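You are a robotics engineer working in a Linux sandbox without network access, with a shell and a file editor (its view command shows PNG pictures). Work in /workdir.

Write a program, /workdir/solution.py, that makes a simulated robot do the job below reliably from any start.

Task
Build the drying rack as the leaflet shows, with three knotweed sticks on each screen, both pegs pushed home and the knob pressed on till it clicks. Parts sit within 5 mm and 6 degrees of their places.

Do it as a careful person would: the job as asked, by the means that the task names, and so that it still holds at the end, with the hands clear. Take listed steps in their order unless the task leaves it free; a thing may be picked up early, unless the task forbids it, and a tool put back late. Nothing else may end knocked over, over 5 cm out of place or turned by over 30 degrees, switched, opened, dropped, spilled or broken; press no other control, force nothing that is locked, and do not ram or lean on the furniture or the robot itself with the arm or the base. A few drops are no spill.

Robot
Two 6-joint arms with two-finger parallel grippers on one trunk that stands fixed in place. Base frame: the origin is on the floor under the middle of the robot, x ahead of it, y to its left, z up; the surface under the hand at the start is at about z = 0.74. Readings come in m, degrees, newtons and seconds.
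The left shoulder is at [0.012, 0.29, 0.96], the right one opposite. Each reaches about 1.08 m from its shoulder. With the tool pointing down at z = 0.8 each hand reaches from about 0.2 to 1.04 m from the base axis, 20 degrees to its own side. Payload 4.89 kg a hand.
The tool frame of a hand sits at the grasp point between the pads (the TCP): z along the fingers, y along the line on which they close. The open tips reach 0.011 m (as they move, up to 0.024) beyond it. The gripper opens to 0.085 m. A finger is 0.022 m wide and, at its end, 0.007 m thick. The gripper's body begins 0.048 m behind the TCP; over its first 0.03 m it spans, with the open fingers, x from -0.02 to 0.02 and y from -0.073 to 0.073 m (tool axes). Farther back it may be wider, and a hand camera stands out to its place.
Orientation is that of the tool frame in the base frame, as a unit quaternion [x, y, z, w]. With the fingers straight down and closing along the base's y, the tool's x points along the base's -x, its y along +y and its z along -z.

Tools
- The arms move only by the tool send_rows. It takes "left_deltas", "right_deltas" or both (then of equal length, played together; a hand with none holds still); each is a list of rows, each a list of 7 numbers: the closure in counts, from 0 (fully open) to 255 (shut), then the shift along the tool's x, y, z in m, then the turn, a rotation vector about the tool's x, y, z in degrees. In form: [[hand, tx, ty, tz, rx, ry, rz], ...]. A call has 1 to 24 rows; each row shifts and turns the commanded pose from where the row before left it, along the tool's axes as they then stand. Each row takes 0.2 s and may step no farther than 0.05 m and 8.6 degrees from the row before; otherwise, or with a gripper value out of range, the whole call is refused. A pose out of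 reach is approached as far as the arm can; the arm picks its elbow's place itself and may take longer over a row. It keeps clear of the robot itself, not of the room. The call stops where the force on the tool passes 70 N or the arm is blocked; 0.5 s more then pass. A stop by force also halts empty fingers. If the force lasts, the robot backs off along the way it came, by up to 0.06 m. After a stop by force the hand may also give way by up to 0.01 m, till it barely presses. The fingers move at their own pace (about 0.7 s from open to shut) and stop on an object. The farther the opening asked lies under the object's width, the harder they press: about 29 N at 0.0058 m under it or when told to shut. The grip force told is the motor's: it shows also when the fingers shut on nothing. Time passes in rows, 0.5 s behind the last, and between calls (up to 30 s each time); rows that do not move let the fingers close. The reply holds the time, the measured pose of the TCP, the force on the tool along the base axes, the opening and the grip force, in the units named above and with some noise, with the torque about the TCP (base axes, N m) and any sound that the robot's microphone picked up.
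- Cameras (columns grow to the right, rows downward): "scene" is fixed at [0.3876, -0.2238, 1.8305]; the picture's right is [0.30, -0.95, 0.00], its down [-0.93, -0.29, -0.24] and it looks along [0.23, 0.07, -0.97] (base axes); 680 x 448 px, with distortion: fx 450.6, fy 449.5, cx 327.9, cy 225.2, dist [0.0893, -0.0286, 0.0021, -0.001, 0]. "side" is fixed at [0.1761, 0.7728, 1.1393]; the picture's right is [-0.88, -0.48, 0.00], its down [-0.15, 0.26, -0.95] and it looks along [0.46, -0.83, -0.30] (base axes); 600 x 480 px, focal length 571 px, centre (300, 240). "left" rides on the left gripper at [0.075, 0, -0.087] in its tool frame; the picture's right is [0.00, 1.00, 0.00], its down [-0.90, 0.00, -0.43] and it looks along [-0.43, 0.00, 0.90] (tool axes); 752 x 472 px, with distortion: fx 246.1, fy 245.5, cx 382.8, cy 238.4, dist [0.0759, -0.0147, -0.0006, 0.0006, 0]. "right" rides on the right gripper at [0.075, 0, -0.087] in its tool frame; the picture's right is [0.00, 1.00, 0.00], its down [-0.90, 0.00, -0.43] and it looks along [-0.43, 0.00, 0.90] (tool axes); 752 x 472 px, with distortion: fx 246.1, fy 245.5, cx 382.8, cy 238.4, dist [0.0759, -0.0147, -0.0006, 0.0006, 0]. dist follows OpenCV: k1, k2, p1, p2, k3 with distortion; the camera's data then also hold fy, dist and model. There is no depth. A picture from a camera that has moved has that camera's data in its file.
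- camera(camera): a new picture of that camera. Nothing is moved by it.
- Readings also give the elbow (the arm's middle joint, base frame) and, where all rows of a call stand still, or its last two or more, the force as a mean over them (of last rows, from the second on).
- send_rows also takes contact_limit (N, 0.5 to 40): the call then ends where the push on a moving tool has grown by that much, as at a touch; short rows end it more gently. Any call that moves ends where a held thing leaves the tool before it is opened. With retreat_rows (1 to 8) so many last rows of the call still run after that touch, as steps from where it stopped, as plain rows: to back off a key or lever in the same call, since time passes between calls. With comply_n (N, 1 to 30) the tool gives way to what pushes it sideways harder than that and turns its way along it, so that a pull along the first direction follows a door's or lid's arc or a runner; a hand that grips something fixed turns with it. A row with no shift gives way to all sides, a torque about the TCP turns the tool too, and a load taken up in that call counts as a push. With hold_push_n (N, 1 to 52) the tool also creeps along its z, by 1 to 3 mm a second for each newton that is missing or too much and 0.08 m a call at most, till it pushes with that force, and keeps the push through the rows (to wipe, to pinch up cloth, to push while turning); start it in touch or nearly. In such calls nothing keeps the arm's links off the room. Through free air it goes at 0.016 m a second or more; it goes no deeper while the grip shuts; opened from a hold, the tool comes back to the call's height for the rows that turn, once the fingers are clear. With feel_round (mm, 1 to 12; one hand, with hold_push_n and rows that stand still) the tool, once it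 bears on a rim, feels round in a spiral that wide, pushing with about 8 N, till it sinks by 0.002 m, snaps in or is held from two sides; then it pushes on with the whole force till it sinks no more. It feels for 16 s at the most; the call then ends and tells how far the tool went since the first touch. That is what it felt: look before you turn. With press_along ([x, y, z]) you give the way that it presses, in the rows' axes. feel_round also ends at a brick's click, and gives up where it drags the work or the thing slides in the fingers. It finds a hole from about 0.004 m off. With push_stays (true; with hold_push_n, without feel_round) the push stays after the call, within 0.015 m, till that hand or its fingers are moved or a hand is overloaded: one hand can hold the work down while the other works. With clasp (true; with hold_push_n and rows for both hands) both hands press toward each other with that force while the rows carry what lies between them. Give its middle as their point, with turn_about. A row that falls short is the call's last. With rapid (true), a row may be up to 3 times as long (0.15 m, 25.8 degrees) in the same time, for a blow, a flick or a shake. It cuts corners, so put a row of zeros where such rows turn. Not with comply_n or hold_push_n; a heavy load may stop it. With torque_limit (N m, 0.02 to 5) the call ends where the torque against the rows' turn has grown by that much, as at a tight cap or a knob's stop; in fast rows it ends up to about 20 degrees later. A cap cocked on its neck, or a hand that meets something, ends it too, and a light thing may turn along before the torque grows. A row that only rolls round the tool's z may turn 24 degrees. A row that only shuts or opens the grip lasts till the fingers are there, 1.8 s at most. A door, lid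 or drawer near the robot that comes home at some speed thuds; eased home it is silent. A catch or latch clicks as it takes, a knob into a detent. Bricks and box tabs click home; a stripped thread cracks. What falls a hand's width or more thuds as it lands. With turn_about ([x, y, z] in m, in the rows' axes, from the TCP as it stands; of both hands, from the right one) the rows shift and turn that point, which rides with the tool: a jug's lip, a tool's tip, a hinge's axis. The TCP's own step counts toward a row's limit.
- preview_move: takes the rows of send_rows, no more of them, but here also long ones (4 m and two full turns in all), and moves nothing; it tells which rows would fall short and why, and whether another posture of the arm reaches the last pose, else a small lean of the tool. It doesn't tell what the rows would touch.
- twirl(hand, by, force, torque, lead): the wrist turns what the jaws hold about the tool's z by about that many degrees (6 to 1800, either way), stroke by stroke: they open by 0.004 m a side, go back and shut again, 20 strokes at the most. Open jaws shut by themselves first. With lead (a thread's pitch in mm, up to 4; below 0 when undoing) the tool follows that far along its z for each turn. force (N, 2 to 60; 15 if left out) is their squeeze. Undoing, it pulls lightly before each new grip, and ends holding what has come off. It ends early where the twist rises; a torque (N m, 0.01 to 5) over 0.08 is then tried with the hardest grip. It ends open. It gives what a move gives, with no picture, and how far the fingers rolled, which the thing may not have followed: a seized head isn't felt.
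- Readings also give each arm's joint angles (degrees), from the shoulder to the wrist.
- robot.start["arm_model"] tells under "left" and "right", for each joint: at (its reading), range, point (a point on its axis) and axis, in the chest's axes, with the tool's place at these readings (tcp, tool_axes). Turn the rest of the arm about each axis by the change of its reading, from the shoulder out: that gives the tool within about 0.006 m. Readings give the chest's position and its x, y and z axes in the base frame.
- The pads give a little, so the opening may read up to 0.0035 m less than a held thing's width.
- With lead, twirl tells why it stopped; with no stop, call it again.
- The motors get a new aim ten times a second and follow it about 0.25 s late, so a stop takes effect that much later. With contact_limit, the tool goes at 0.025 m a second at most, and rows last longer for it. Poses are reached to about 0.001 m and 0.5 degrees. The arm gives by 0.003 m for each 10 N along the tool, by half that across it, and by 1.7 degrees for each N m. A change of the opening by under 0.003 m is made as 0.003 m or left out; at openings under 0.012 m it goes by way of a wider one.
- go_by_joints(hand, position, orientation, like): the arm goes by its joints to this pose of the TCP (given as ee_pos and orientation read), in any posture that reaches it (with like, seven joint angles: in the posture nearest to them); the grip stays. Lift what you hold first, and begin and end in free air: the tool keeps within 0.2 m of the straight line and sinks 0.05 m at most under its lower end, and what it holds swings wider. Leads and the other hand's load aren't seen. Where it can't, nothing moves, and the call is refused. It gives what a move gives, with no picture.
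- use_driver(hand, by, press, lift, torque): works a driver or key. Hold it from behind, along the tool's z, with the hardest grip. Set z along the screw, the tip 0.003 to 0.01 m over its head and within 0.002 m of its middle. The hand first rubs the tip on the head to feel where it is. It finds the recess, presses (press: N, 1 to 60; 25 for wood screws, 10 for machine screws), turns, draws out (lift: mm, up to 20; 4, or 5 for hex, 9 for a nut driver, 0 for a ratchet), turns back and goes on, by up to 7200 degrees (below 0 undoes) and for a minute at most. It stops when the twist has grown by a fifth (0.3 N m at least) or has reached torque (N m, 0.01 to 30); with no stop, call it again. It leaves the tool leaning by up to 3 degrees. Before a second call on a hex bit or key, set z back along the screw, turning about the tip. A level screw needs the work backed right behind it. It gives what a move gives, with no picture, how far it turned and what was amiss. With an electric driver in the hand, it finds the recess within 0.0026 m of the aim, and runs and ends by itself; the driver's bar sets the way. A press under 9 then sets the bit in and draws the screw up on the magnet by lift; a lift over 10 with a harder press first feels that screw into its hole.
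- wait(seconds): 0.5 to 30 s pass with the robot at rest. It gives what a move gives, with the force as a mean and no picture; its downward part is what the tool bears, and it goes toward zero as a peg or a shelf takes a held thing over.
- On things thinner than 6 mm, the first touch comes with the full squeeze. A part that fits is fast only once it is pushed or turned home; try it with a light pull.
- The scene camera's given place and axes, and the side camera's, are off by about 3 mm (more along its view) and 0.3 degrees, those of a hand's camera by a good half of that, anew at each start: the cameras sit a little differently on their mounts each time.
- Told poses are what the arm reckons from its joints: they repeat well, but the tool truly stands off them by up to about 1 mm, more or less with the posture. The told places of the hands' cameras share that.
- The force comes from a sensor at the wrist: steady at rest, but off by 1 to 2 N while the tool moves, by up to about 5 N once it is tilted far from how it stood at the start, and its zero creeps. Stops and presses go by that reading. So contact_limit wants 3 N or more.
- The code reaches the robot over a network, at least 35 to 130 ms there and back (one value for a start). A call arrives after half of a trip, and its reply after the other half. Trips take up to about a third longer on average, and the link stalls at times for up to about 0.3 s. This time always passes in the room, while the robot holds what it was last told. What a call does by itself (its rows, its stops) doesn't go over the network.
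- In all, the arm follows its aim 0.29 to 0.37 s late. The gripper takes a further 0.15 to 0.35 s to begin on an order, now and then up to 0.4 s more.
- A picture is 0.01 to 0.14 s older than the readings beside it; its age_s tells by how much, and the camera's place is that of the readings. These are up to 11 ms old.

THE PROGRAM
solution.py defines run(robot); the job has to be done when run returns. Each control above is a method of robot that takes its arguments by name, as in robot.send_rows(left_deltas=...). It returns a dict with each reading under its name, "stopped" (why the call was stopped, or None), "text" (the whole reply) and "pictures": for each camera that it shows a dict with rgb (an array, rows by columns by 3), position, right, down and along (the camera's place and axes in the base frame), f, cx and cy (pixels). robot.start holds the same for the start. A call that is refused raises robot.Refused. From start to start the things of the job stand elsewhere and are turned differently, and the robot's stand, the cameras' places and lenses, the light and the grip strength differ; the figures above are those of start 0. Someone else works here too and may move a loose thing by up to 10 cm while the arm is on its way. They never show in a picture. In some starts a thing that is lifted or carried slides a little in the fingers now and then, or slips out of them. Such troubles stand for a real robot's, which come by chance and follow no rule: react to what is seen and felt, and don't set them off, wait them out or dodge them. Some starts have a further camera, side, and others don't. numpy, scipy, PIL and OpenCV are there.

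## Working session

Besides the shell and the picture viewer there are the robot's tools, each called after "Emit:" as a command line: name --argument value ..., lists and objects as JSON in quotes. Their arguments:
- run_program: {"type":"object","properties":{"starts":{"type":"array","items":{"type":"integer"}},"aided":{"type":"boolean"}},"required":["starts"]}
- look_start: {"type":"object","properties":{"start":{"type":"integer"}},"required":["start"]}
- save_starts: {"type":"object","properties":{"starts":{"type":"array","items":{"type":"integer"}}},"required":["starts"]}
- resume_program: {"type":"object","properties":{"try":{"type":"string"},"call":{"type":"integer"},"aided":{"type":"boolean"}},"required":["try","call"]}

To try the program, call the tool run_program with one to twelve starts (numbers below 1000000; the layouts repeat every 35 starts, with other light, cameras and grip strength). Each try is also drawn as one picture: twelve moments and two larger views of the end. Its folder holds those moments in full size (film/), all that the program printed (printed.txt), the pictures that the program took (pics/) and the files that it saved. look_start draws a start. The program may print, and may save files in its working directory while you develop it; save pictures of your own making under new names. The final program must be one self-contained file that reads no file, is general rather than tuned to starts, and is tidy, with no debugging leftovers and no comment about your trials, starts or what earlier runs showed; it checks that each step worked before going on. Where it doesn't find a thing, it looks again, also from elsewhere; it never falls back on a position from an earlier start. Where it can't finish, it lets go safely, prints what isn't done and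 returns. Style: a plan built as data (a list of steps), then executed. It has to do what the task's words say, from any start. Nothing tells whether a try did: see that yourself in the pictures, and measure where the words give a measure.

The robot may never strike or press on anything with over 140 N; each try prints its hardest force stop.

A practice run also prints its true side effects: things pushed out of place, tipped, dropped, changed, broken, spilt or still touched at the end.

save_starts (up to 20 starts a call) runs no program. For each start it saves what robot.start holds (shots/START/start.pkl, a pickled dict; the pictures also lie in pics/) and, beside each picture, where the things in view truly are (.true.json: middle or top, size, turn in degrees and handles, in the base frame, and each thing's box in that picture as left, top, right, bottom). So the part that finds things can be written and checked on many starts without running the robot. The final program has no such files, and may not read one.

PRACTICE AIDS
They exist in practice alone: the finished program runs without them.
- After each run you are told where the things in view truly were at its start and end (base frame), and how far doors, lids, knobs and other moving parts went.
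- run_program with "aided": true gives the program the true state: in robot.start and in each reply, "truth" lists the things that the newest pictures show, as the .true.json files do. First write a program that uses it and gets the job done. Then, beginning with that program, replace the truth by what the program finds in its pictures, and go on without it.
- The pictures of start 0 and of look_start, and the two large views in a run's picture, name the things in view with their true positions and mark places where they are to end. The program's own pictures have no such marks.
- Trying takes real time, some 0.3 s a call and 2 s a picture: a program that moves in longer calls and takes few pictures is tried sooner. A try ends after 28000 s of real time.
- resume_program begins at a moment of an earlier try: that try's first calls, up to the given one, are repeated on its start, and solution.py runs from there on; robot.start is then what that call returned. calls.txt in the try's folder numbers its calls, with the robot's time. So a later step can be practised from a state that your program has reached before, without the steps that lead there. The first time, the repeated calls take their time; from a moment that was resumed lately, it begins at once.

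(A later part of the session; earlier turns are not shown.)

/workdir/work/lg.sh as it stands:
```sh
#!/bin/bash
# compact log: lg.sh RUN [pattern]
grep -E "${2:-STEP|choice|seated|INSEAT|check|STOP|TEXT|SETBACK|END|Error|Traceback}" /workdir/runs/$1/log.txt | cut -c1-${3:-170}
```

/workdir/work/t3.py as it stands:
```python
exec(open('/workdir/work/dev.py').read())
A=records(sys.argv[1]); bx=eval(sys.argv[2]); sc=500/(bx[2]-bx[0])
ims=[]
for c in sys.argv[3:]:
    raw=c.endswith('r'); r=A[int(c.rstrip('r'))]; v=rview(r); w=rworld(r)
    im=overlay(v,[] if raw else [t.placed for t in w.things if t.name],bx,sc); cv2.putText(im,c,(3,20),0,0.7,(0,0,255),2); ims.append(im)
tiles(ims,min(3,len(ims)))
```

Emit:
run_program --starts '[106,109,111,118,121,122,130,154]'

```text
start 106: the program ran to its end; ended at 701 s after 429 calls; force stops 0; side effects: none; picture: runs/026_start106/film.png
truly, at the start (base frame, m): drying rack base middle [0.673, -0.144, 0.756], turned 6.0 degrees; rack side middle [0.535, -0.544, 0.848], turned -90.0 degrees; rack side middle [0.685, -0.536, 0.848], turned 90.0 degrees; top rail middle [0.61, -0.465, 0.755], turned 0.0 degrees; peeled knotweed stick middle [0.533, -0.612, 0.748], turned -170.0 degrees; peeled knotweed stick middle [0.498, -0.261, 0.753], turned -112.0 degrees; peeled knotweed stick middle [0.547, -0.355, 0.757], turned -90.0 degrees; peeled knotweed stick middle [0.578, -0.355, 0.757], turned -90.0 degrees; peeled knotweed stick middle [0.609, -0.355, 0.757], turned -90.0 degrees; peeled knotweed stick middle [0.64, -0.355, 0.757], turned -90.0 degrees; peeled knotweed stick middle [0.671, -0.355, 0.757], turned -90.0 degrees; peeled knotweed stick middle [0.784, -0.284, 0.748], turned 91.0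 degrees; peeled knotweed stick middle [0.616, -0.26, 0.748], turned 26.0 degrees; slatted screen middle [0.52, 0.034, 0.76], turned -1.0 degrees; slatted screen middle [0.671, 0.038, 0.76], turned -91.0 degrees; slatted screen middle [0.725, 0.204, 0.76], turned 88.0 degrees
truly, at the end (base frame, m): drying rack base middle [0.673, -0.144, 0.756], turned 6.0 degrees; rack side middle [0.612, -0.151, 0.846], turned 6.0 degrees; rack side middle [0.735, -0.138, 0.846], turned -174.0 degrees; top rail middle [0.674, -0.145, 0.92], turned 6.0 degrees; peeled knotweed stick middle [0.674, -0.145, 0.842], turned -174.0 degrees; peeled knotweed stick middle [0.668, -0.111, 0.8], turned -174.0 degrees; peeled knotweed stick middle [0.676, -0.179, 0.884], turned 6.0 degrees; peeled knotweed stick middle [0.672, -0.145, 0.884], turned 6.0 degrees; peeled knotweed stick middle [0.668, -0.112, 0.884], turned -174.0 degrees; peeled knotweed stick middle [0.669, -0.11, 0.842], turned -174.0 degrees; peeled knotweed stick middle [0.677, -0.178, 0.8], turned 6.0 degrees; peeled knotweed stick middle [0.674, -0.145, 0.8], turned -174.0 degrees; peeled knotweed stick middle [0.677, -0.179, 0.842], turned 6.0 degrees; slatted screen middle [0.673, -0.133, 0.841], turned -174.0 degrees; slatted screen middle [0.672, -0.133, 0.799], turned -174.0 degrees; slatted screen middle [0.672, -0.133, 0.883], turned -174.0 degrees
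fit the front stick of the bottom screen: the fingers met something on their way
The drying rack is built.

start 109: the program ran to its end; ended at 669 s after 430 calls; force stops 0; side effects: none; picture: runs/026_start109/film.png
truly, at the start (base frame, m): drying rack base middle [0.757, -0.01, 0.756], turned -94.0 degrees; rack side middle [0.585, -0.394, 0.848], turned -90.0 degrees; rack side middle [0.735, -0.386, 0.848], turned 90.0 degrees; top rail middle [0.683, -0.333, 0.755], turned 177.0 degrees; peeled knotweed stick middle [0.535, -0.205, 0.757], turned -90.0 degrees; peeled knotweed stick middle [0.566, -0.205, 0.757], turned -90.0 degrees; peeled knotweed stick middle [0.612, -0.096, 0.748], turned 171.0 degrees; peeled knotweed stick middle [0.823, -0.272, 0.748], turned -94.0 degrees; peeled knotweed stick middle [0.659, -0.205, 0.757], turned -90.0 degrees; peeled knotweed stick middle [0.69, -0.205, 0.757], turned -90.0 degrees; peeled knotweed stick middle [0.966, -0.273, 0.748], turned -76.0 degrees; peeled knotweed stick middle [0.752, -0.205, 0.757], turned -90.0 degrees; peeled knotweed stick middle [0.783, -0.205, 0.757], turned -90.0 degrees; slatted screen middle [0.548, 0.169, 0.76], turned -17.0 degrees; slatted screen middle [0.73, 0.2, 0.76], turned -90.0 degrees; slatted screen middle [0.73, 0.353, 0.76], turned -90.0 degrees
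truly, at the end (base frame, m): drying rack base middle [0.757, -0.01, 0.756], turned -94.0 degrees; rack side middle [0.763, 0.052, 0.846], turned -94.0 degrees; rack side middle [0.753, -0.071, 0.846], turned 86.0 degrees; top rail middle [0.759, -0.01, 0.92], turned -94.0 degrees; peeled knotweed stick middle [0.758, -0.011, 0.842], turned -94.0 degrees; peeled knotweed stick middle [0.724, -0.007, 0.842], turned -94.0 degrees; peeled knotweed stick middle [0.724, -0.008, 0.8], turned 86.0 degrees; peeled knotweed stick middle [0.792, -0.012, 0.884], turned -94.0 degrees; peeled knotweed stick middle [0.725, -0.009, 0.884], turned -94.0 degrees; peeled knotweed stick middle [0.792, -0.011, 0.842], turned -94.0 degrees; peeled knotweed stick middle [0.758, -0.01, 0.884], turned -94.0 degrees; peeled knotweed stick middle [0.792, -0.01, 0.8], turned -94.0 degrees; peeled knotweed stick middle [0.758, -0.01, 0.8], turned -94.0 degrees; slatted screen middle [0.746, -0.009, 0.841], turned -94.0 degrees; slatted screen middle [0.746, -0.008, 0.799], turned -94.0 degrees; slatted screen middle [0.746, -0.009, 0.883], turned -94.0 degrees
The drying rack is built.

start 111: the program ran to its end; ended at 843 s after 524 calls; force stops 0; side effects: none; picture: runs/026_start111/film.png
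truly, at the start (base frame, m): drying rack base middle [0.771, -0.05, 0.756], turned -92.0 degrees; rack side middle [0.61, -0.464, 0.848], turned -88.0 degrees; rack side middle [0.759, -0.452, 0.848], turned 92.0 degrees; top rail middle [0.683, -0.383, 0.755], turned 2.0 degrees; peeled knotweed stick middle [0.495, -0.182, 0.748], turned 80.0 degrees; peeled knotweed stick middle [0.586, -0.276, 0.757], turned -88.0 degrees; peeled knotweed stick middle [0.617, -0.275, 0.757], turned -88.0 degrees; peeled knotweed stick middle [0.648, -0.274, 0.757], turned -88.0 degrees; peeled knotweed stick middle [0.679, -0.273, 0.757], turned -88.0 degrees; peeled knotweed stick middle [0.71, -0.273, 0.757], turned -88.0 degrees; peeled knotweed stick middle [0.741, -0.272, 0.757], turned -88.0 degrees; peeled knotweed stick middle [0.772, -0.271, 0.757], turned -88.0 degrees; peeled knotweed stick middle [0.803, -0.27, 0.757], turned -88.0 degrees; slatted screen middle [0.553, 0.063, 0.759], turned -41.0 degrees; slatted screen middle [0.73, 0.15, 0.76], turned -90.0 degrees; slatted screen middle [0.73, 0.303, 0.76], turned -90.0 degrees
truly, at the end (base frame, m): drying rack base middle [0.771, -0.05, 0.756], turned -92.0 degrees; rack side middle [0.773, 0.011, 0.846], turned -92.0 degrees; rack side middle [0.769, -0.112, 0.846], turned 88.0 degrees; top rail middle [0.771, -0.05, 0.92], turned 88.0 degrees; peeled knotweed stick middle [0.737, -0.049, 0.842], turned 88.0 degrees; peeled knotweed stick middle [0.806, -0.051, 0.884], turned -92.0 degrees; peeled knotweed stick middle [0.771, -0.052, 0.884], turned -92.0 degrees; peeled knotweed stick middle [0.738, -0.05, 0.884], turned -92.0 degrees; peeled knotweed stick middle [0.806, -0.052, 0.842], turned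 -92.0 degrees; peeled knotweed stick middle [0.772, -0.051, 0.842], turned -92.0 degrees; peeled knotweed stick middle [0.806, -0.051, 0.8], turned -92.0 degrees; peeled knotweed stick middle [0.772, -0.05, 0.8], turned -92.0 degrees; peeled knotweed stick middle [0.739, -0.05, 0.8], turned -92.0 degrees; slatted screen middle [0.759, -0.05, 0.841], turned -92.0 degrees; slatted screen middle [0.76, -0.049, 0.799], turned -92.0 degrees; slatted screen middle [0.76, -0.049, 0.883], turned -92.0 degrees
fit the back stick of the top screen: the stick is not in its place
fit the second peg: no peg can be taken and set in
fit the knob: the fingers have no room at the knob
The drying rack is built.

start 118: the program ran to its end; ended at 661 s after 423 calls; force stops 0; side effects: none; picture: runs/026_start118/film.png
truly, at the start (base frame, m): drying rack base middle [0.664, -0.036, 0.756], turned 26.0 degrees; rack side middle [0.539, -0.41, 0.848], turned -90.0 degrees; rack side middle [0.689, -0.401, 0.848], turned 90.0 degrees; top rail middle [0.614, -0.331, 0.755], turned 0.0 degrees; peeled knotweed stick middle [0.469, -0.294, 0.757], turned 101.0 degrees; peeled knotweed stick middle [0.519, -0.221, 0.757], turned -90.0 degrees; peeled knotweed stick middle [0.55, -0.221, 0.757], turned -90.0 degrees; peeled knotweed stick middle [0.581, -0.221, 0.757], turned -90.0 degrees; peeled knotweed stick middle [0.612, -0.221, 0.757], turned -90.0 degrees; peeled knotweed stick middle [0.643, -0.221, 0.757], turned -90.0 degrees; peeled knotweed stick middle [0.674, -0.22, 0.757], turned -90.0 degrees; peeled knotweed stick middle [0.705, -0.22, 0.757], turned -90.0 degrees; peeled knotweed stick middle [0.736, -0.22, 0.757], turned -90.0 degrees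; slatted screen middle [0.533, 0.2, 0.76], turned -90.0 degrees; slatted screen middle [0.727, 0.172, 0.76], turned 1.0 degrees; slatted screen middle [0.71, 0.35, 0.76], turned -70.0 degrees
truly, at the end (base frame, m): drying rack base middle [0.664, -0.036, 0.756], turned 26.0 degrees; rack side middle [0.609, -0.063, 0.846], turned 26.0 degrees; rack side middle [0.72, -0.009, 0.846], turned -154.0 degrees; top rail middle [0.665, -0.036, 0.92], turned 26.0 degrees; peeled knotweed stick middle [0.678, -0.067, 0.884], turned -154.0 degrees; peeled knotweed stick middle [0.664, -0.037, 0.884], turned -154.0 degrees; peeled knotweed stick middle [0.649, -0.006, 0.884], turned -154.0 degrees; peeled knotweed stick middle [0.679, -0.067, 0.842], turned -154.0 degrees; peeled knotweed stick middle [0.665, -0.037, 0.842], turned -154.0 degrees; peeled knotweed stick middle [0.649, -0.006, 0.842], turned -154.0 degrees; peeled knotweed stick middle [0.679, -0.067, 0.8], turned -154.0 degrees; peeled knotweed stick middle [0.664, -0.038, 0.8], turned -154.0 degrees; peeled knotweed stick middle [0.65, -0.007, 0.8], turned -154.0 degrees; slatted screen middle [0.66, -0.026, 0.799], turned -154.0 degrees; slatted screen middle [0.659, -0.026, 0.883], turned -154.0 degrees; slatted screen middle [0.66, -0.026, 0.841], turned -154.0 degrees
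The drying rack is built.

start 121: the program ran to its end; ended at 742 s after 463 calls; force stops 0; side effects: none; picture: runs/026_start121/film.png
truly, at the start (base frame, m): drying rack base middle [0.756, -0.099, 0.756], turned 6.0 degrees; rack side middle [0.635, -0.444, 0.848], turned -90.0 degrees; rack side middle [0.785, -0.436, 0.848], turned 90.0 degrees; top rail middle [0.71, -0.365, 0.755], turned 0.0 degrees; peeled knotweed stick middle [0.534, -0.151, 0.748], turned -85.0 degrees; peeled knotweed stick middle [0.616, -0.255, 0.757], turned -90.0 degrees; peeled knotweed stick middle [0.647, -0.255, 0.757], turned -90.0 degrees; peeled knotweed stick middle [0.678, -0.255, 0.757], turned -90.0 degrees; peeled knotweed stick middle [0.709, -0.255, 0.757], turned -90.0 degrees; peeled knotweed stick middle [0.74, -0.255, 0.757], turned -90.0 degrees; peeled knotweed stick middle [0.771, -0.255, 0.757], turned -90.0 degrees; peeled knotweed stick middle [0.802, -0.255, 0.757], turned -90.0 degrees; peeled knotweed stick middle [0.898, -0.293, 0.748], turned -87.0 degrees; slatted screen middle [0.593, 0.137, 0.76], turned -172.0 degrees; slatted screen middle [0.774, 0.141, 0.76], turned -89.0 degrees; slatted screen middle [0.866, 0.307, 0.759], turned -83.0 degrees
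truly, at the end (base frame, m): drying rack base middle [0.756, -0.099, 0.756], turned 6.0 degrees; rack side middle [0.695, -0.106, 0.846], turned 6.0 degrees; rack side middle [0.818, -0.093, 0.846], turned -174.0 degrees; top rail middle [0.757, -0.1, 0.92], turned 6.0 degrees; peeled knotweed stick middle [0.752, -0.067, 0.8], turned -174.0 degrees; peeled knotweed stick middle [0.751, -0.066, 0.842], turned -174.0 degrees; peeled knotweed stick middle [0.755, -0.099, 0.842], turned 6.0 degrees; peeled knotweed stick middle [0.76, -0.133, 0.884], turned 6.0 degrees; peeled knotweed stick middle [0.756, -0.1, 0.884], turned -174.0 degrees; peeled knotweed stick middle [0.752, -0.066, 0.884], turned -174.0 degrees; peeled knotweed stick middle [0.76, -0.133, 0.842], turned -174.0 degrees; peeled knotweed stick middle [0.758, -0.1, 0.8], turned 6.0 degrees; peeled knotweed stick middle [0.76, -0.133, 0.8], turned -174.0 degrees; slatted screen middle [0.756, -0.088, 0.799], turned -174.0 degrees; slatted screen middle [0.755, -0.088, 0.841], turned -174.0 degrees; slatted screen middle [0.755, -0.088, 0.883], turned -174.0 degrees
fit the back stick of the middle screen: a pose is out of reach
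fit the back stick of the top screen: the fingers have no room at the stick
fit the back stick of the top screen: the fingers met something on their way
The drying rack is built.

start 122: the program ran to its end; ended at 737 s after 478 calls; force stops 0; side effects: none; picture: runs/026_start122/film.png
truly, at the start (base frame, m): drying rack base middle [0.782, -0.145, 0.756], turned -87.0 degrees; rack side middle [0.635, -0.544, 0.848], turned -90.0 degrees; rack side middle [0.785, -0.536, 0.848], turned 90.0 degrees; top rail middle [0.71, -0.465, 0.755], turned 0.0 degrees; peeled knotweed stick middle [0.744, -0.638, 0.748], turned -57.0 degrees; peeled knotweed stick middle [0.616, -0.355, 0.757], turned -90.0 degrees; peeled knotweed stick middle [0.647, -0.355, 0.757], turned -90.0 degrees; peeled knotweed stick middle [0.633, -0.268, 0.748], turned 177.0 degrees; peeled knotweed stick middle [0.709, -0.355, 0.757], turned -90.0 degrees; peeled knotweed stick middle [0.74, -0.355, 0.757], turned -90.0 degrees; peeled knotweed stick middle [0.771, -0.355, 0.757], turned -90.0 degrees; peeled knotweed stick middle [0.879, -0.146, 0.748], turned 87.0 degrees; peeled knotweed stick middle [0.866, -0.409, 0.756], turned 3.0 degrees; slatted screen middle [0.626, 0.058, 0.76], turned -91.0 degrees; slatted screen middle [0.773, 0.055, 0.76], turned -91.0 degrees; slatted screen middle [0.865, 0.209, 0.759], turned -93.0 degrees
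truly, at the end (base frame, m): drying rack base middle [0.742, -0.153, 0.756], turned -86.0 degrees; rack side middle [0.739, -0.091, 0.846], turned -86.0 degrees; rack side middle [0.747, -0.215, 0.846], turned 94.0 degrees; top rail middle [0.744, -0.152, 0.92], turned 94.0 degrees; peeled knotweed stick middle [0.776, -0.151, 0.884], turned -86.0 degrees; peeled knotweed stick middle [0.709, -0.157, 0.884], turned -86.0 degrees; peeled knotweed stick middle [0.778, -0.15, 0.842], turned -86.0 degrees; peeled knotweed stick middle [0.743, -0.153, 0.8], turned 95.0 degrees; peeled knotweed stick middle [0.742, -0.153, 0.842], turned -86.0 degrees; peeled knotweed stick middle [0.709, -0.155, 0.842], turned -86.0 degrees; peeled knotweed stick middle [0.777, -0.151, 0.8], turned -87.0 degrees; peeled knotweed stick middle [0.709, -0.153, 0.8], turned 94.0 degrees; peeled knotweed stick middle [0.743, -0.155, 0.884], turned 94.0 degrees; slatted screen middle [0.731, -0.153, 0.841], turned -86.0 degrees; slatted screen middle [0.731, -0.153, 0.799], turned -86.0 degrees; slatted screen middle [0.731, -0.154, 0.883], turned -86.0 degrees
fit the first side: the rack is not where it was
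The drying rack is built.

start 130: the program ran to its end; ended at 911 s after 563 calls; force stops 0; side effects: none; picture: runs/026_start130/film.png
truly, at the start (base frame, m): drying rack base middle [0.734, -0.097, 0.756], turned -3.0 degrees; rack side middle [0.585, -0.494, 0.848], turned -90.0 degrees; rack side middle [0.735, -0.486, 0.848], turned 90.0 degrees; top rail middle [0.66, -0.415, 0.755], turned 0.0 degrees; peeled knotweed stick middle [0.535, -0.305, 0.757], turned -90.0 degrees; peeled knotweed stick middle [0.601, -0.195, 0.748], turned 0.0 degrees; peeled knotweed stick middle [0.597, -0.305, 0.757], turned -90.0 degrees; peeled knotweed stick middle [0.628, -0.305, 0.757], turned -90.0 degrees; peeled knotweed stick middle [0.659, -0.305, 0.757], turned -90.0 degrees; peeled knotweed stick middle [0.69, -0.305, 0.757], turned -90.0 degrees; peeled knotweed stick middle [0.721, -0.305, 0.757], turned -90.0 degrees; peeled knotweed stick middle [0.752, -0.305, 0.757], turned -90.0 degrees; peeled knotweed stick middle [0.863, -0.358, 0.748], turned 90.0 degrees; slatted screen middle [0.552, 0.112, 0.76], turned -81.0 degrees; slatted screen middle [0.726, 0.081, 0.76], turned 9.0 degrees; slatted screen middle [0.73, 0.253, 0.76], turned -90.0 degrees
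truly, at the end (base frame, m): drying rack base middle [0.734, -0.097, 0.756], turned -3.0 degrees; rack side middle [0.673, -0.094, 0.846], turned -3.0 degrees; rack side middle [0.796, -0.101, 0.846], turned 177.0 degrees; top rail middle [0.734, -0.098, 0.92], turned -4.0 degrees; peeled knotweed stick middle [0.734, -0.064, 0.842], turned -3.0 degrees; peeled knotweed stick middle [0.737, -0.064, 0.8], turned -4.0 degrees; peeled knotweed stick middle [0.735, -0.064, 0.884], turned 177.0 degrees; peeled knotweed stick middle [0.733, -0.098, 0.884], turned -3.0 degrees; peeled knotweed stick middle [0.734, -0.131, 0.842], turned -3.0 degrees; peeled knotweed stick middle [0.734, -0.098, 0.842], turned -3.0 degrees; peeled knotweed stick middle [0.732, -0.133, 0.8], turned -3.0 degrees; peeled knotweed stick middle [0.733, -0.098, 0.8], turned -3.0 degrees; peeled knotweed stick middle [0.732, -0.133, 0.884], turned 177.0 degrees; slatted screen middle [0.735, -0.086, 0.799], turned 177.0 degrees; slatted screen middle [0.735, -0.086, 0.883], turned 177.0 degrees; slatted screen middle [0.735, -0.086, 0.841], turned 177.0 degrees
fit the top screen: the rack is not where it was
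fit the top screen: the rack is not where it was
fit the top screen: the rack is not where it was
fit the top screen: the rack is not where it was
fit the top screen: the rack is not where it was
fit the top screen: the rack is not where it was
The drying rack is built.

start 154: the program ran to its end; ended at 873 s after 446 calls; force stops 0; side effects: none; picture: runs/026_start154/film.png
truly, at the start (base frame, m): drying rack base middle [0.819, -0.027, 0.756], turned -87.0 degrees; rack side middle [0.625, -0.41, 0.848], turned -86.0 degrees; rack side middle [0.774, -0.391, 0.848], turned 94.0 degrees; top rail middle [0.694, -0.326, 0.755], turned 4.0 degrees; peeled knotweed stick middle [0.562, -0.225, 0.757], turned -86.0 degrees; peeled knotweed stick middle [0.635, -0.121, 0.748], turned 175.0 degrees; peeled knotweed stick middle [0.624, -0.221, 0.757], turned -86.0 degrees; peeled knotweed stick middle [0.655, -0.218, 0.757], turned -86.0 degrees; peeled knotweed stick middle [0.686, -0.216, 0.757], turned -86.0 degrees; peeled knotweed stick middle [0.717, -0.214, 0.757], turned -86.0 degrees; peeled knotweed stick middle [0.748, -0.212, 0.757], turned -86.0 degrees; peeled knotweed stick middle [0.718, -0.085, 0.748], turned 100.0 degrees; peeled knotweed stick middle [0.912, -0.327, 0.748], turned 51.0 degrees; slatted screen middle [0.593, 0.034, 0.751], turned 17.0 degrees; slatted screen middle [0.805, 0.207, 0.76], turned -89.0 degrees; slatted screen middle [0.804, 0.36, 0.76], turned -89.0 degrees
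truly, at the end (base frame, m): drying rack base middle [0.819, -0.027, 0.756], turned -87.0 degrees; rack side middle [0.816, 0.035, 0.846], turned -87.0 degrees; rack side middle [0.823, -0.089, 0.846], turned 93.0 degrees; top rail middle [0.694, -0.326, 0.755], turned 4.0 degrees; peeled knotweed stick middle [0.786, -0.029, 0.842], turned -86.0 degrees; peeled knotweed stick middle [0.787, -0.028, 0.8], turned 93.0 degrees; peeled knotweed stick middle [0.82, -0.027, 0.842], turned -86.0 degrees; peeled knotweed stick middle [0.854, -0.022, 0.842], turned -86.0 degrees; peeled knotweed stick middle [0.821, -0.028, 0.884], turned -87.0 degrees; peeled knotweed stick middle [0.786, -0.031, 0.884], turned -87.0 degrees; peeled knotweed stick middle [0.854, -0.025, 0.8], turned -87.0 degrees; peeled knotweed stick middle [0.718, -0.085, 0.748], turned 100.0 degrees; peeled knotweed stick middle [0.821, -0.026, 0.8], turned -87.0 degrees; slatted screen middle [0.807, -0.028, 0.841], turned -86.0 degrees; slatted screen middle [0.808, -0.027, 0.799], turned -87.0 degrees; slatted screen middle [0.808, -0.029, 0.883], turned -87.0 degrees
fit the back stick of the top screen: no stick can be taken and set in
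fit the back stick of the top screen: no stick can be taken and set in
fit the back stick of the top screen: no stick can be taken and set in
fit the back stick of the top screen: no stick can be taken and set in
fit the back stick of the top screen: no stick can be taken and set in
fit the back stick of the top screen: no stick can be taken and set in
fit the back stick of the top screen: no stick can be taken and set in
Not done: fit the back stick of the top screen; fit the rail; fit the first peg; push home the first peg; fit the second peg; push home the second peg; fit the knob; press on the knob
```

```bash
cd /workdir; work/lg.sh 026_start154 "STEP|choice|relay|SETBACK|END|found" 200 | head -90
```

```text
[0] STEP make room round the base cpu 1 real 0
[26] found side e0.49 c0.86 n806 at [623.8, -406.1, 774.8] h-86.1
[26] found side e0.45 c0.87 n1242 at [774.1, -397.1, 775.3] h94.6
[26] found base e0.59 c0.90 n978 at [819.3, -28.9, 772.0] h93.2
[26] found leaflet e0.84 c0.78 n301 at [935.8, -46.3, 745.7] h-0.6
[26] found mat e0.74 c0.78 n526 at [735.8, 279.6, 744.4] h0.6
[26] found mat e0.64 c0.66 n442 at [692.3, -295.8, 744.0] h4.0
[26] found rail e0.71 c0.91 n1315 at [693.9, -327.0, 749.4] h4.2
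[26] found screen e0.68 c0.77 n3029 at [589.5, 44.7, 740.8] h16.9
[26] found screen e0.58 c0.76 n3279 at [818.3, 205.6, 748.9] h-89.4
[26] found screen e0.55 c0.74 n2949 at [816.6, 358.1, 748.7] h-89.3
[26] found stick e0.64 c0.91 n270 at [562.1, -225.9, 756.9] h93.9
[26] found stick e0.62 c0.88 n337 at [717.5, -85.5, 742.7] h99.7
[26] found stick e0.60 c0.84 n311 at [623.3, -221.7, 756.6] h94.1
[26] found stick e0.54 c0.92 n311 at [633.7, -122.0, 747.6] h174.4
[26] found stick e0.60 c0.79 n313 at [654.1, -219.4, 756.6] h93.7
[26] found stick e0.55 c0.85 n339 at [746.2, -213.0, 756.9] h93.8
[26] found stick e0.59 c0.76 n312 at [685.0, -217.1, 756.6] h93.8
[26] found stick e0.51 c0.87 n314 at [912.6, -327.9, 747.9] h50.2
[26] found stick e0.59 c0.75 n313 at [715.4, -214.6, 756.6] h93.2
[26] found knob e0.83 c0.91 n303 at [647.2, 323.6, 760.9] h-0.1
[26] found peg e0.69 c0.78 n476 at [657.8, 222.9, 752.9] h9.6
[26] found peg e0.64 c0.81 n476 at [663.8, 404.7, 752.5] h-161.7
[26] STEP fit the first side cpu 31 real 114
[26] choice right wanted 1.4 grasp 3 spin 0 opening 32 seat 0
[45] STEP fit the second side cpu 32 real 180
[45] choice right wanted 1.4 grasp 0 spin 0 opening 32 seat 0
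[64] STEP fit the bottom screen cpu 33 real 218
[64] choice right wanted 1.4 grasp 0 spin 0 opening 32 seat 0
[84] STEP fit the front stick of the bottom screen cpu 36 real 264
[84] choice right wanted 1.4 grasp 0 spin 1 opening 30 seat 14
[104] STEP fit the middle stick of the bottom screen cpu 42 real 311
[104] choice right wanted 1.4 grasp 0 spin 1 opening 30 seat 11
[124] STEP fit the back stick of the bottom screen cpu 52 real 369
[124] choice right wanted 1.4 grasp 0 spin 3 opening 20 seat 8
[143] STEP fit the middle screen cpu 57 real 420
[143] choice left wanted 1.4 grasp 0 spin 0 opening 32 seat 0
[169] STEP fit the front stick of the middle screen cpu 60 real 498
[169] choice left wanted 1.4 grasp 0 spin 0 opening 30 seat 15
[188] STEP fit the middle stick of the middle screen cpu 64 real 544
[188] choice left wanted 1.4 grasp 0 spin 4 opening 20 seat 1
[207] STEP fit the back stick of the middle screen cpu 71 real 596
[207] choice left wanted 1.4 grasp 0 spin 4 opening 20 seat 5
[225] STEP fit the top screen cpu 73 real 630
[225] choice left wanted 1.4 grasp 2 spin 0 opening 32 seat 0
[244] STEP fit the front stick of the top screen cpu 75 real 679
[244] choice right wanted 1.4 grasp 0 spin 3 opening 20 seat 12
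[265] STEP fit the middle stick of the top screen cpu 78 real 726
[265] choice right wanted 1.4 grasp 0 spin 1 opening 30 seat 0
[286] STEP fit the back stick of the top screen cpu 86 real 784
[286] choice right wanted 1.4 grasp 0 spin 1 opening 30 seat 2
[286] choice right wanted 1.4 grasp 0 spin 1 opening 30 seat 2
[286] choice right wanted 1.4 grasp 0 spin 1 opening 30 seat 2
[286] choice right wanted 1.4 grasp 0 spin 1 opening 30 seat 2
[286] choice right wanted 1.4 grasp 0 spin 0 opening 30 seat 2
[286] choice right wanted 1.4 grasp 0 spin 0 opening 30 seat 2
[286] choice right wanted 1.4 grasp 0 spin 0 opening 30 seat 2
[286] choice right wanted 1.4 grasp 0 spin 0 opening 30 seat 2
[286] choice right wanted 1.4 grasp 0 spin 1 opening 30 seat 2
[286] choice right wanted 1.4 grasp 0 spin 1 opening 30 seat 2
[286] choice right wanted 1.4 grasp 0 spin 1 opening 30 seat 2
[286] choice right wanted 1.4 grasp 0 spin 1 opening 30 seat 2
[286] choice right wanted 1.4 grasp 0 spin 1 opening 30 seat 2
[286] choice right wanted 1.4 grasp 0 spin 0 opening 30 seat 2
[286] choice right wanted 1.4 grasp 0 spin 0 opening 30 seat 2
[286] choice right wanted 1.4 grasp 0 spin 0 opening 30 seat 2
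[286] relay stick None
[286] SETBACK fit the back stick of the top screen no stick can be taken and set in
[286] STEP fit the back stick of the top screen cpu 174 real 876
[315] choice right wanted 1.4 grasp 0 spin 1 opening 30 seat 2
[315] choice right wanted 1.4 grasp 0 spin 1 opening 30 seat 2
[315] choice right wanted 1.4 grasp 0 spin 1 opening 30 seat 2
[315] choice right wanted 1.4 grasp 0 spin 0 opening 30 seat 2
[315] choice right wanted 1.4 grasp 0 spin 1 opening 30 seat 2
[315] choice right wanted 1.4 grasp 0 spin 0 opening 30 seat 2
[315] choice right wanted 1.4 grasp 0 spin 0 opening 30 seat 2
[315] choice right wanted 1.4 grasp 0 spin 0 opening 30 seat 2
[315] choice right wanted 1.4 grasp 0 spin 1 opening 30 seat 2
[315] choice right wanted 1.4 grasp 0 spin 1 opening 30 seat 2
[315] choice right wanted 1.4 grasp 0 spin 1 opening 30 seat 2
[315] choice right wanted 1.4 grasp 0 spin 0 opening 30 seat 2
[315] choice right wanted 1.4 grasp 0 spin 1 opening 30 seat 2
[315] choice right wanted 1.4 grasp 0 spin 0 opening 30 seat 2
[315] choice right wanted 1.4 grasp 0 spin 0 opening 30 seat 2
[315] choice right wanted 1.4 grasp 0 spin 0 opening 30 seat 2
[315] relay stick None
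[315] SETBACK fit the back stick of the top screen no stick can be taken and set in
[315] STEP fit the back stick of the top screen cpu 267 real 1053
[341] found knob holder e0.37 c0.53 n107 at [966.4, 143.0, 749.0] h10.6
[341] choice right wanted 1.4 grasp 0 spin 0 opening 30 seat 5
```

View /workdir/runs/026_start154/film.png

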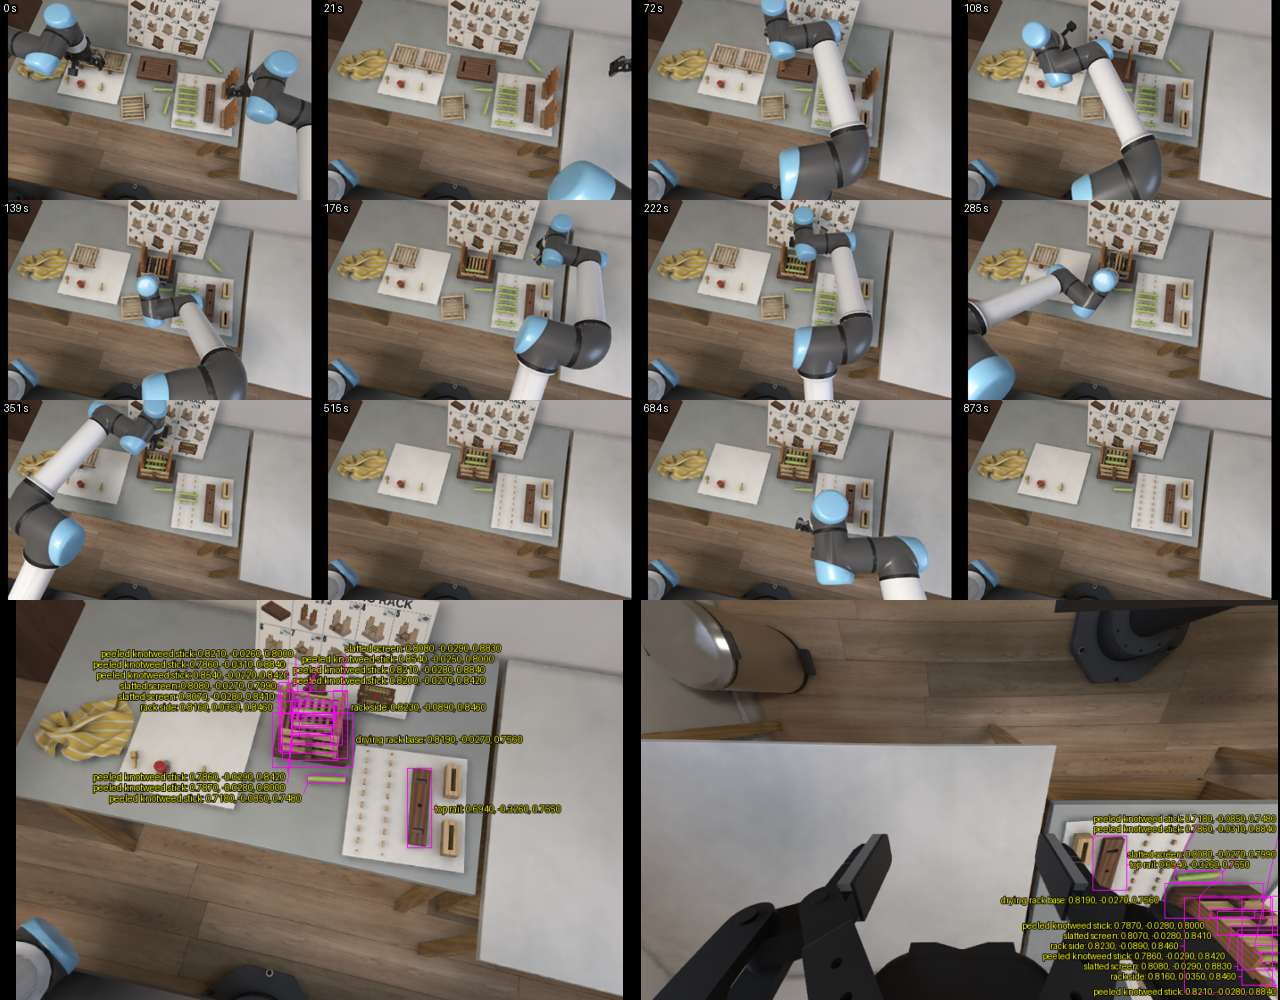

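```bash
cd /workdir; grep -n -B12 -A1 "SETBACK" runs/026_start130/log.txt | grep -E "rack|SETBACK|pic|load" | cut -c1-200 | head -40; echo; grep -h " rack e" runs/026_start1*/log.txt | awk '{print substr($3,2)}' | sort -n | awk '{a[NR]=$1} END{print a[1],a[2],a[3],a[4],a[5],a[6],a[7],a[8],a[9],a[10],a[int(NR*0.02)],a[int(NR*0.05)],a[int(NR*0.1)],a[int(NR/2)],NR}'; grep -B3 "SETBACK" runs/026_start122/log.txt | cut -c1-200
```

```text
518-[244] load [-0.6  0.  -0.4  0.2 -0.2  0.4] 0.58
521-[248]   pic l told-tool [-0.06, -0.57, -0.32] 0.13
525-[248] load [ 0.3  0.2  0.   0.1  0.2 -0.1] 0.49
526-[248] rack e0.22 c0.00 n50 at [733.6, -98.7, 772.0] h176.9 d[-0.7, -0.6, -0.0] r[-0.0, 0.0, 0.5]
527:[248] SETBACK fit the top screen the rack is not where it was
552-[268] load [ 0.2 -0.1  0.   0.   0.1 -0.1] 0.49
553-[268] rack e0.21 c0.00 n47 at [734.1, -97.9, 772.0] h177.0 d[-0.2, 0.2, -0.0] r[-0.0, 0.0, 0.5]
555-[270]   pic l told-tool [-0.02, -0.79, -0.88] 0.06
559-[270] load [-0. -0.  0.  0. -0. -0.] 0.51
560-[270] rack e0.21 c0.00 n63 at [733.2, -97.8, 771.9] h176.9 d[-1.2, 0.3, -0.1] r[-0.0, -0.0, 0.5]
561:[270] SETBACK fit the top screen the rack is not where it was
586-[290] load [ 0.1 -0.1 -0.  -0.   0.  -0.1] 0.49
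587-[290] rack e0.21 c0.00 n31 at [733.8, -98.7, 772.0] h176.7 d[-0.6, -0.6, 0.0] r[0.0, 0.0, 0.2]
589-[292]   pic l told-tool [0.11, -0.58, -0.93] 0.08
593-[292] load [-0. -0.  0.  0. -0. -0.] 0.51
594-[292] rack e0.22 c0.00 n63 at [733.3, -98.3, 772.0] h176.8 d[-1.0, -0.1, -0.0] r[-0.0, -0.0, 0.3]
595:[292] SETBACK fit the top screen the rack is not where it was
616-[312]   pic l told-tool [0.13, -0.59, -0.78] 0.12
620-[312] load [ 0. -0. -0. -0. -0. -0.] 0.48
621-[312] rack e0.22 c0.00 n55 at [733.4, -98.1, 772.0] h177.0 d[-0.9, -0.0, -0.0] r[-0.0, 0.0, 0.5]
622:[312] SETBACK fit the top screen the rack is not where it was
646-[331] load [ 0.  -0.1 -0.  -0.1  0.  -0. ] 0.5
647-[331] rack e0.11 c0.00 n27 at [734.2, -99.1, 772.0] h176.9 d[-0.2, -1.0, 0.0] r[0.0, 0.0, 0.4]
649-[333]   pic l told-tool [0.48, -1.05, -0.85] 0.14
653-[333] load [-0. -0.  0.  0. -0.  0.] 0.53
654-[333] rack e0.24 c0.00 n61 at [733.1, -98.0, 771.9] h177.0 d[-1.2, 0.1, -0.1] r[-0.0, 0.0, 0.6]
655:[333] SETBACK fit the top screen the rack is not where it was
680-[353] load [ 0. -0. -0. -0.  0. -0.] 0.48
681-[353] rack e0.14 c0.00 n29 at [734.3, -99.7, 772.0] h177.1 d[-0.0, -1.6, 0.0] r[0.0, 0.0, 0.7]
683-[355]   pic l told-tool [-0.13, -0.87, -0.9] 0.06
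687-[355] load [-0.  -0.1 -0.  -0.  -0.1 -0. ] 0.53
688-[355] rack e0.22 c0.00 n62 at [733.3, -97.6, 772.0] h176.8 d[-1.1, 0.5, -0.0] r[-0.0, -0.0, 0.4]
689:[355] SETBACK fit the top screen the rack is not where it was

0.00 0.00 0.11 0.14 0.19 0.20 0.21 0.21 0.21 0.22 0.21 0.37 0.43 0.52 481
[57] refit side e0.56 c0.81 n128 at [779.3, -78.5, 828.5] h-86.8 d[-0.2, -0.1, -0.2] r[-0.0, 0.2, 0.2]
[57] load [ 0.1 -0.2 -0.1 -0.1 -0.   0.2] 0.56
[57] rack e0.19 c0.00 n194 at [783.8, -149.0, 772.0] h-86.6 d[1.2, -3.9, 0.0] r[0.0, 0.0, 0.1]
[57] SETBACK fit the first side the rack is not where it was
```

```bash
cd /workdir; for s in 106 121; do echo == $s; grep -B9 "SETBACK" runs/026_start$s/log.txt | cut -c1-210; done
```

```text
== 106
[90]   mv r 24  t 157.8 [538.5, -286.3, 839.7] err [-0.9, -0.6, 0.8] 0.34 F [-0.4, 0.6, -0.2] w 30.0 M [-0.09, -0.05, 0.03] 
[91]   mv r 2  t 159.1 [602.6, -265.8, 819.2] err [-0.3, -0.7, 0.4] 0.22 F [-0.3, 0.1, -0.3] w 30.0 M [-0.01, -0.06, 0.03] 
[92]   pic r told-tool [0.25, 0.57, 0.56] 0.07
[92] refit stick e0.61 c0.95 n122 at [616.3, -259.6, 748.8] h25.4 d[-0.1, -1.0, 0.4] r[-0.8, 1.5, -0.5]
[92] refit stick e0.61 c0.95 n122 at [616.0, -259.8, 749.4] h25.4 d[-0.3, -1.1, 1.1] r[-1.1, 2.0, -0.5]
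[92] refit stick e0.61 c0.95 n122 at [616.3, -259.6, 748.7] h-154.6 d[-0.1, -1.0, 0.4] r[2.5, 1.3, 179.5]
[92] settled e0.00 c0.00 n0 at [616.7, -259.4, 747.8] h25.4 d[0.4, 0.2, -0.9] r[0.7, -1.4, 0.0]
[93]   mv r 1  t 160.4 [603.2, -266.4, 794.0] err [-0.1, -0.6, 0.7] 0.33 F [0.2, 0.0, 0.4] w 30.0 M [-0.01, 0.03, 0.02] 
[94]   mv r 1 {'contact_limit': 6} t 162.4 [603.5, -266.4, 772.1] err [0.3, -0.5, 3.8] 0.18 F [0.7, -0.3, 0.9] w 30.0 M [0.07, 0.08, 0.02] STOP stopped in row 1 (right hand): the force on the tool changed by as
[94] SETBACK fit the front stick of the bottom screen the fingers met something on their way
== 121
[214]   mv l 1  t 355.9 [672.8, -240.8, 801.6] err [0.3, -0.5, -0.3] 0.17 F [0.2, 0.4, 0.5] w 20.4 M [-0.06, 0.04, 0.01] 
[215]   mv l 1 {'contact_limit': 6} t 357.7 [676.3, -240.2, 776.9] err [0.3, 0.0, -0.2] 0.17 F [-0.4, -0.5, 0.0] w 20.4 M [0.06, -0.05, 0.02] 
[216]   mv l 1  t 360.1 [676.2, -240.3, 777.2] err [0.1, -0.1, 0.2] 0.19 F [-0.2, -0.1, 0.7] w 15.2 M [0.03, 0.01, 0.01] 
[217]   mv l 2  t 361.2 [676.1, -240.3, 827.2] err [-0.1, 0.0, -0.0] 0.0 F [0.0, 0.3, -0.5] w 15.2 M [-0.03, 0.01, -0.03] 
[218]   pic l told-tool [-0.62, -0.1, -0.21] 0.16
[218] refit stick e0.53 c0.79 n93 at [679.2, -255.6, 806.2] h89.9 d[0.3, -0.4, -0.6] r[-0.0, -0.0, -0.0]
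[218] refit stick e0.56 c0.79 n92 at [679.4, -256.6, 804.4] h89.8 d[0.5, -1.4, -2.4] r[-1.4, -0.0, -0.2]
[218] refit stick e0.57 c0.80 n94 at [679.6, -257.8, 802.4] h89.7 d[0.7, -2.6, -4.4] r[-2.9, 0.0, -0.3]
[218] load [-2.6 -0.1 -4.5 -0.   2.9  0.1] 0.57
[218] SETBACK fit the back stick of the middle screen a pose is out of reach
--
[310] choice right wanted 1.4 grasp 0 spin 0 opening 30 seat 2
[311]   mv r 1  t 520.6 [740.8, -101.4, 950.8] err [-0.3, -0.4, -0.2] 0.0 F [-0.7, 0.1, -0.6] w 30.4 M [-0.03, -0.1, 0.0] 
[313]   mv r 24  t 527.3 [642.6, -289.0, 902.4] err [0.1, 0.5, 0.1] 0.21 F [0.2, 0.1, -0.4] w 30.4 M [0.0, 0.0, 0.01] 
[314]   mv r 3  t 528.6 [670.2, -240.9, 826.0] err [0.9, 0.1, -0.3] 0.23 F [-0.1, 0.4, -0.3] w 30.4 M [-0.07, -0.02, 0.01] 
[315]   pic r told-tool [-0.61, 0.05, 0.64] 0.08
[315] refit stick e0.56 c0.92 n121 at [678.6, -252.6, 756.0] h90.3 d[-0.6, 3.0, -0.4] r[0.7, 0.0, 0.5]
[315] refit stick e0.56 c0.92 n122 at [678.5, -252.4, 756.6] h90.3 d[-0.6, 3.3, 0.1] r[1.2, -0.0, 0.5]
[315] refit stick e0.56 c0.92 n121 at [678.6, -252.7, 756.0] h-89.8 d[-0.5, 3.0, -0.5] r[0.0, 2.0, -179.6]
[315] settled e0.00 c0.00 n0 at [678.5, -252.5, 756.9] h90.2 d[-0.1, 0.1, 0.8] r[-1.0, 8.1, 0.0]
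[315] SETBACK fit the back stick of the top screen the fingers have no room at the stick
--
[315] choice right wanted 1.4 grasp 0 spin 4 opening 30 seat 2
[317]   mv r 1  t 530.0 [668.4, -237.7, 826.7] err [-0.3, 0.0, 0.0] 0.39 F [0.0, 0.1, 0.0] w 30.4 M [-0.06, 0.01, 0.01] 
[318]   pic r told-tool [-0.64, -0.06, 0.78] 0.11
[318] refit stick e0.56 c0.93 n121 at [678.6, -252.7, 756.5] h90.1 d[0.1, -0.2, -0.4] r[1.0, 0.0, -0.1]
[318] refit stick e0.56 c0.93 n121 at [678.5, -252.5, 756.9] h90.2 d[-0.0, 0.0, 0.0] r[1.4, 0.0, 0.0]
[318] refit stick e0.56 c0.93 n121 at [678.6, -252.7, 756.4] h-89.9 d[0.1, -0.2, -0.5] r[0.0, -1.9, 179.9]
[318] settled e0.00 c0.00 n0 at [678.6, -252.8, 756.8] h90.0 d[-0.0, -0.1, 0.4] r[-1.0, -0.0, -0.1]
[319]   mv r 1  t 531.1 [672.3, -237.9, 801.8] err [0.1, -0.0, -0.1] 0.22 F [0.1, 0.4, -0.3] w 30.0 M [-0.08, 0.01, 0.02] 
[320]   mv r 1 {'contact_limit': 6} t 532.9 [675.4, -237.5, 783.1] err [-0.3, 0.3, 6.0] 0.26 F [-0.1, 0.3, 0.4] w 30.4 M [-0.04, 0.04, 0.01] STOP stopped in row 1 (right hand): the force on the tool changed by 
[320] SETBACK fit the back stick of the top screen the fingers met something on their way
```

```bash
cd /workdir; cat > work/loads.py <<'E'
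import sys,re,glob
for f in sys.argv[1:]:
    step=''; out=[]
    for l in open(f+'/log.txt'):
        if ' STEP ' in l: step=l.split('STEP ')[1].split(' cpu')[0].replace('fit the ','').replace(' of the','').replace(' screen','S').replace(' stick','')
        m=re.match(r'\[(\d+)\] load \[(.*)\] (.*)',l)
        if m:
            v=[float(x) for x in m.group(2).split()]
            if max(map(abs,v))>1.8: out.append(f'{m.group(1)} {step} x{v[0]} z{v[2]} r{v[4]} e{m.group(3)}')
    print(f.split('/')[-1], '; '.join(out))
E
python work/loads.py runs/024_* runs/026_*; python work/t3.py 026_start121 "(250,150,520,400)" 218r 315r
```

```text
024_start107 
024_start119 
024_start125 
024_start133 
026_start106 103 front bottomS x-1.5 z-2.6 r1.0 e0.57; 122 middle bottomS x-1.7 z-2.3 r1.0 e0.58; 125 middle bottomS x0.9 z1.9 r-1.1 e0.48; 181 front middleS x-0.9 z-2.4 r0.9 e0.56; 266 front topS x-2.1 z-3.7 r1.5 e0.58; 284 middle topS x-0.9 z-1.9 r0.3 e0.53
026_start109 93 front bottomS x-0.8 z-2.7 r0.8 e0.66; 133 back bottomS x-0.8 z-2.4 r1.2 e0.65; 194 middle middleS x-2.5 z-3.4 r1.3 e0.68; 200 middle middleS x2.4 z2.0 r-0.1 e0.54; 259 front topS x-1.9 z-3.9 r1.4 e0.64; 378 second peg x-0.6 z0.7 r1.9 e0.47
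026_start111 176 front middleS x-2.2 z-3.7 r1.6 e0.66; 274 middle topS x-1.0 z-3.3 r1.5 e0.65; 294 back topS x-0.6 z-2.7 r0.6 e0.63; 349 first peg x2.8 z-3.2 r-0.7 e0.75; 434 second peg x2.5 z-0.6 r2.1 e0.72
026_start118 110 middle bottomS x-1.9 z-2.8 r1.5 e0.63; 292 back topS x-1.2 z-2.5 r0.7 e0.58; 333 first peg x2.3 z-1.8 r0.2 e0.52; 372 second peg x-0.0 z0.6 r2.0 e0.44
026_start121 79 bottomS x0.1 z-4.3 r0.2 e0.6; 95 front bottomS x-1.9 z-2.4 r1.0 e0.63; 98 front bottomS x-0.3 z1.1 r-2.9 e0.51; 117 middle bottomS x-1.8 z-2.4 r1.6 e0.57; 137 back bottomS x-2.0 z-3.9 r2.0 e0.58; 142 back bottomS x3.0 z2.3 r0.5 e0.48; 180 front middleS x-1.4 z-4.0 r1.5 e0.62; 199 middle middleS x-2.3 z-3.0 r1.8 e0.58; 218 back middleS x-2.6 z-4.5 r2.9 e0.57; 330 back topS x-1.6 z-5.5 r1.5 e0.54; 336 back topS x1.8 z3.6 r-2.3 e0.41
026_start122 35 make room round the base x-1.0 z-2.5 r1.4 e0.67; 101 second side x0.6 z-2.3 r-0.2 e0.66; 142 front bottomS x-1.3 z-3.3 r1.6 e0.69; 309 front topS x-1.9 z-3.3 r1.8 e0.66; 334 middle topS x0.3 z-4.7 r-8.2 e0.62; 398 first peg x-1.8 z1.4 r3.7 e0.51; 432 second peg x1.5 z1.4 r-5.3 e0.51
026_start130 181 front middleS x-1.8 z-2.6 r0.7 e0.61; 221 back middleS x-1.9 z-3.1 r1.6 e0.64; 478 first peg x-0.3 z-0.4 r2.3 e0.52
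026_start154 38 first side x-0.2 z-3.2 r0.1 e0.53; 215 back middleS x-2.8 z-3.7 r2.4 e0.62
```

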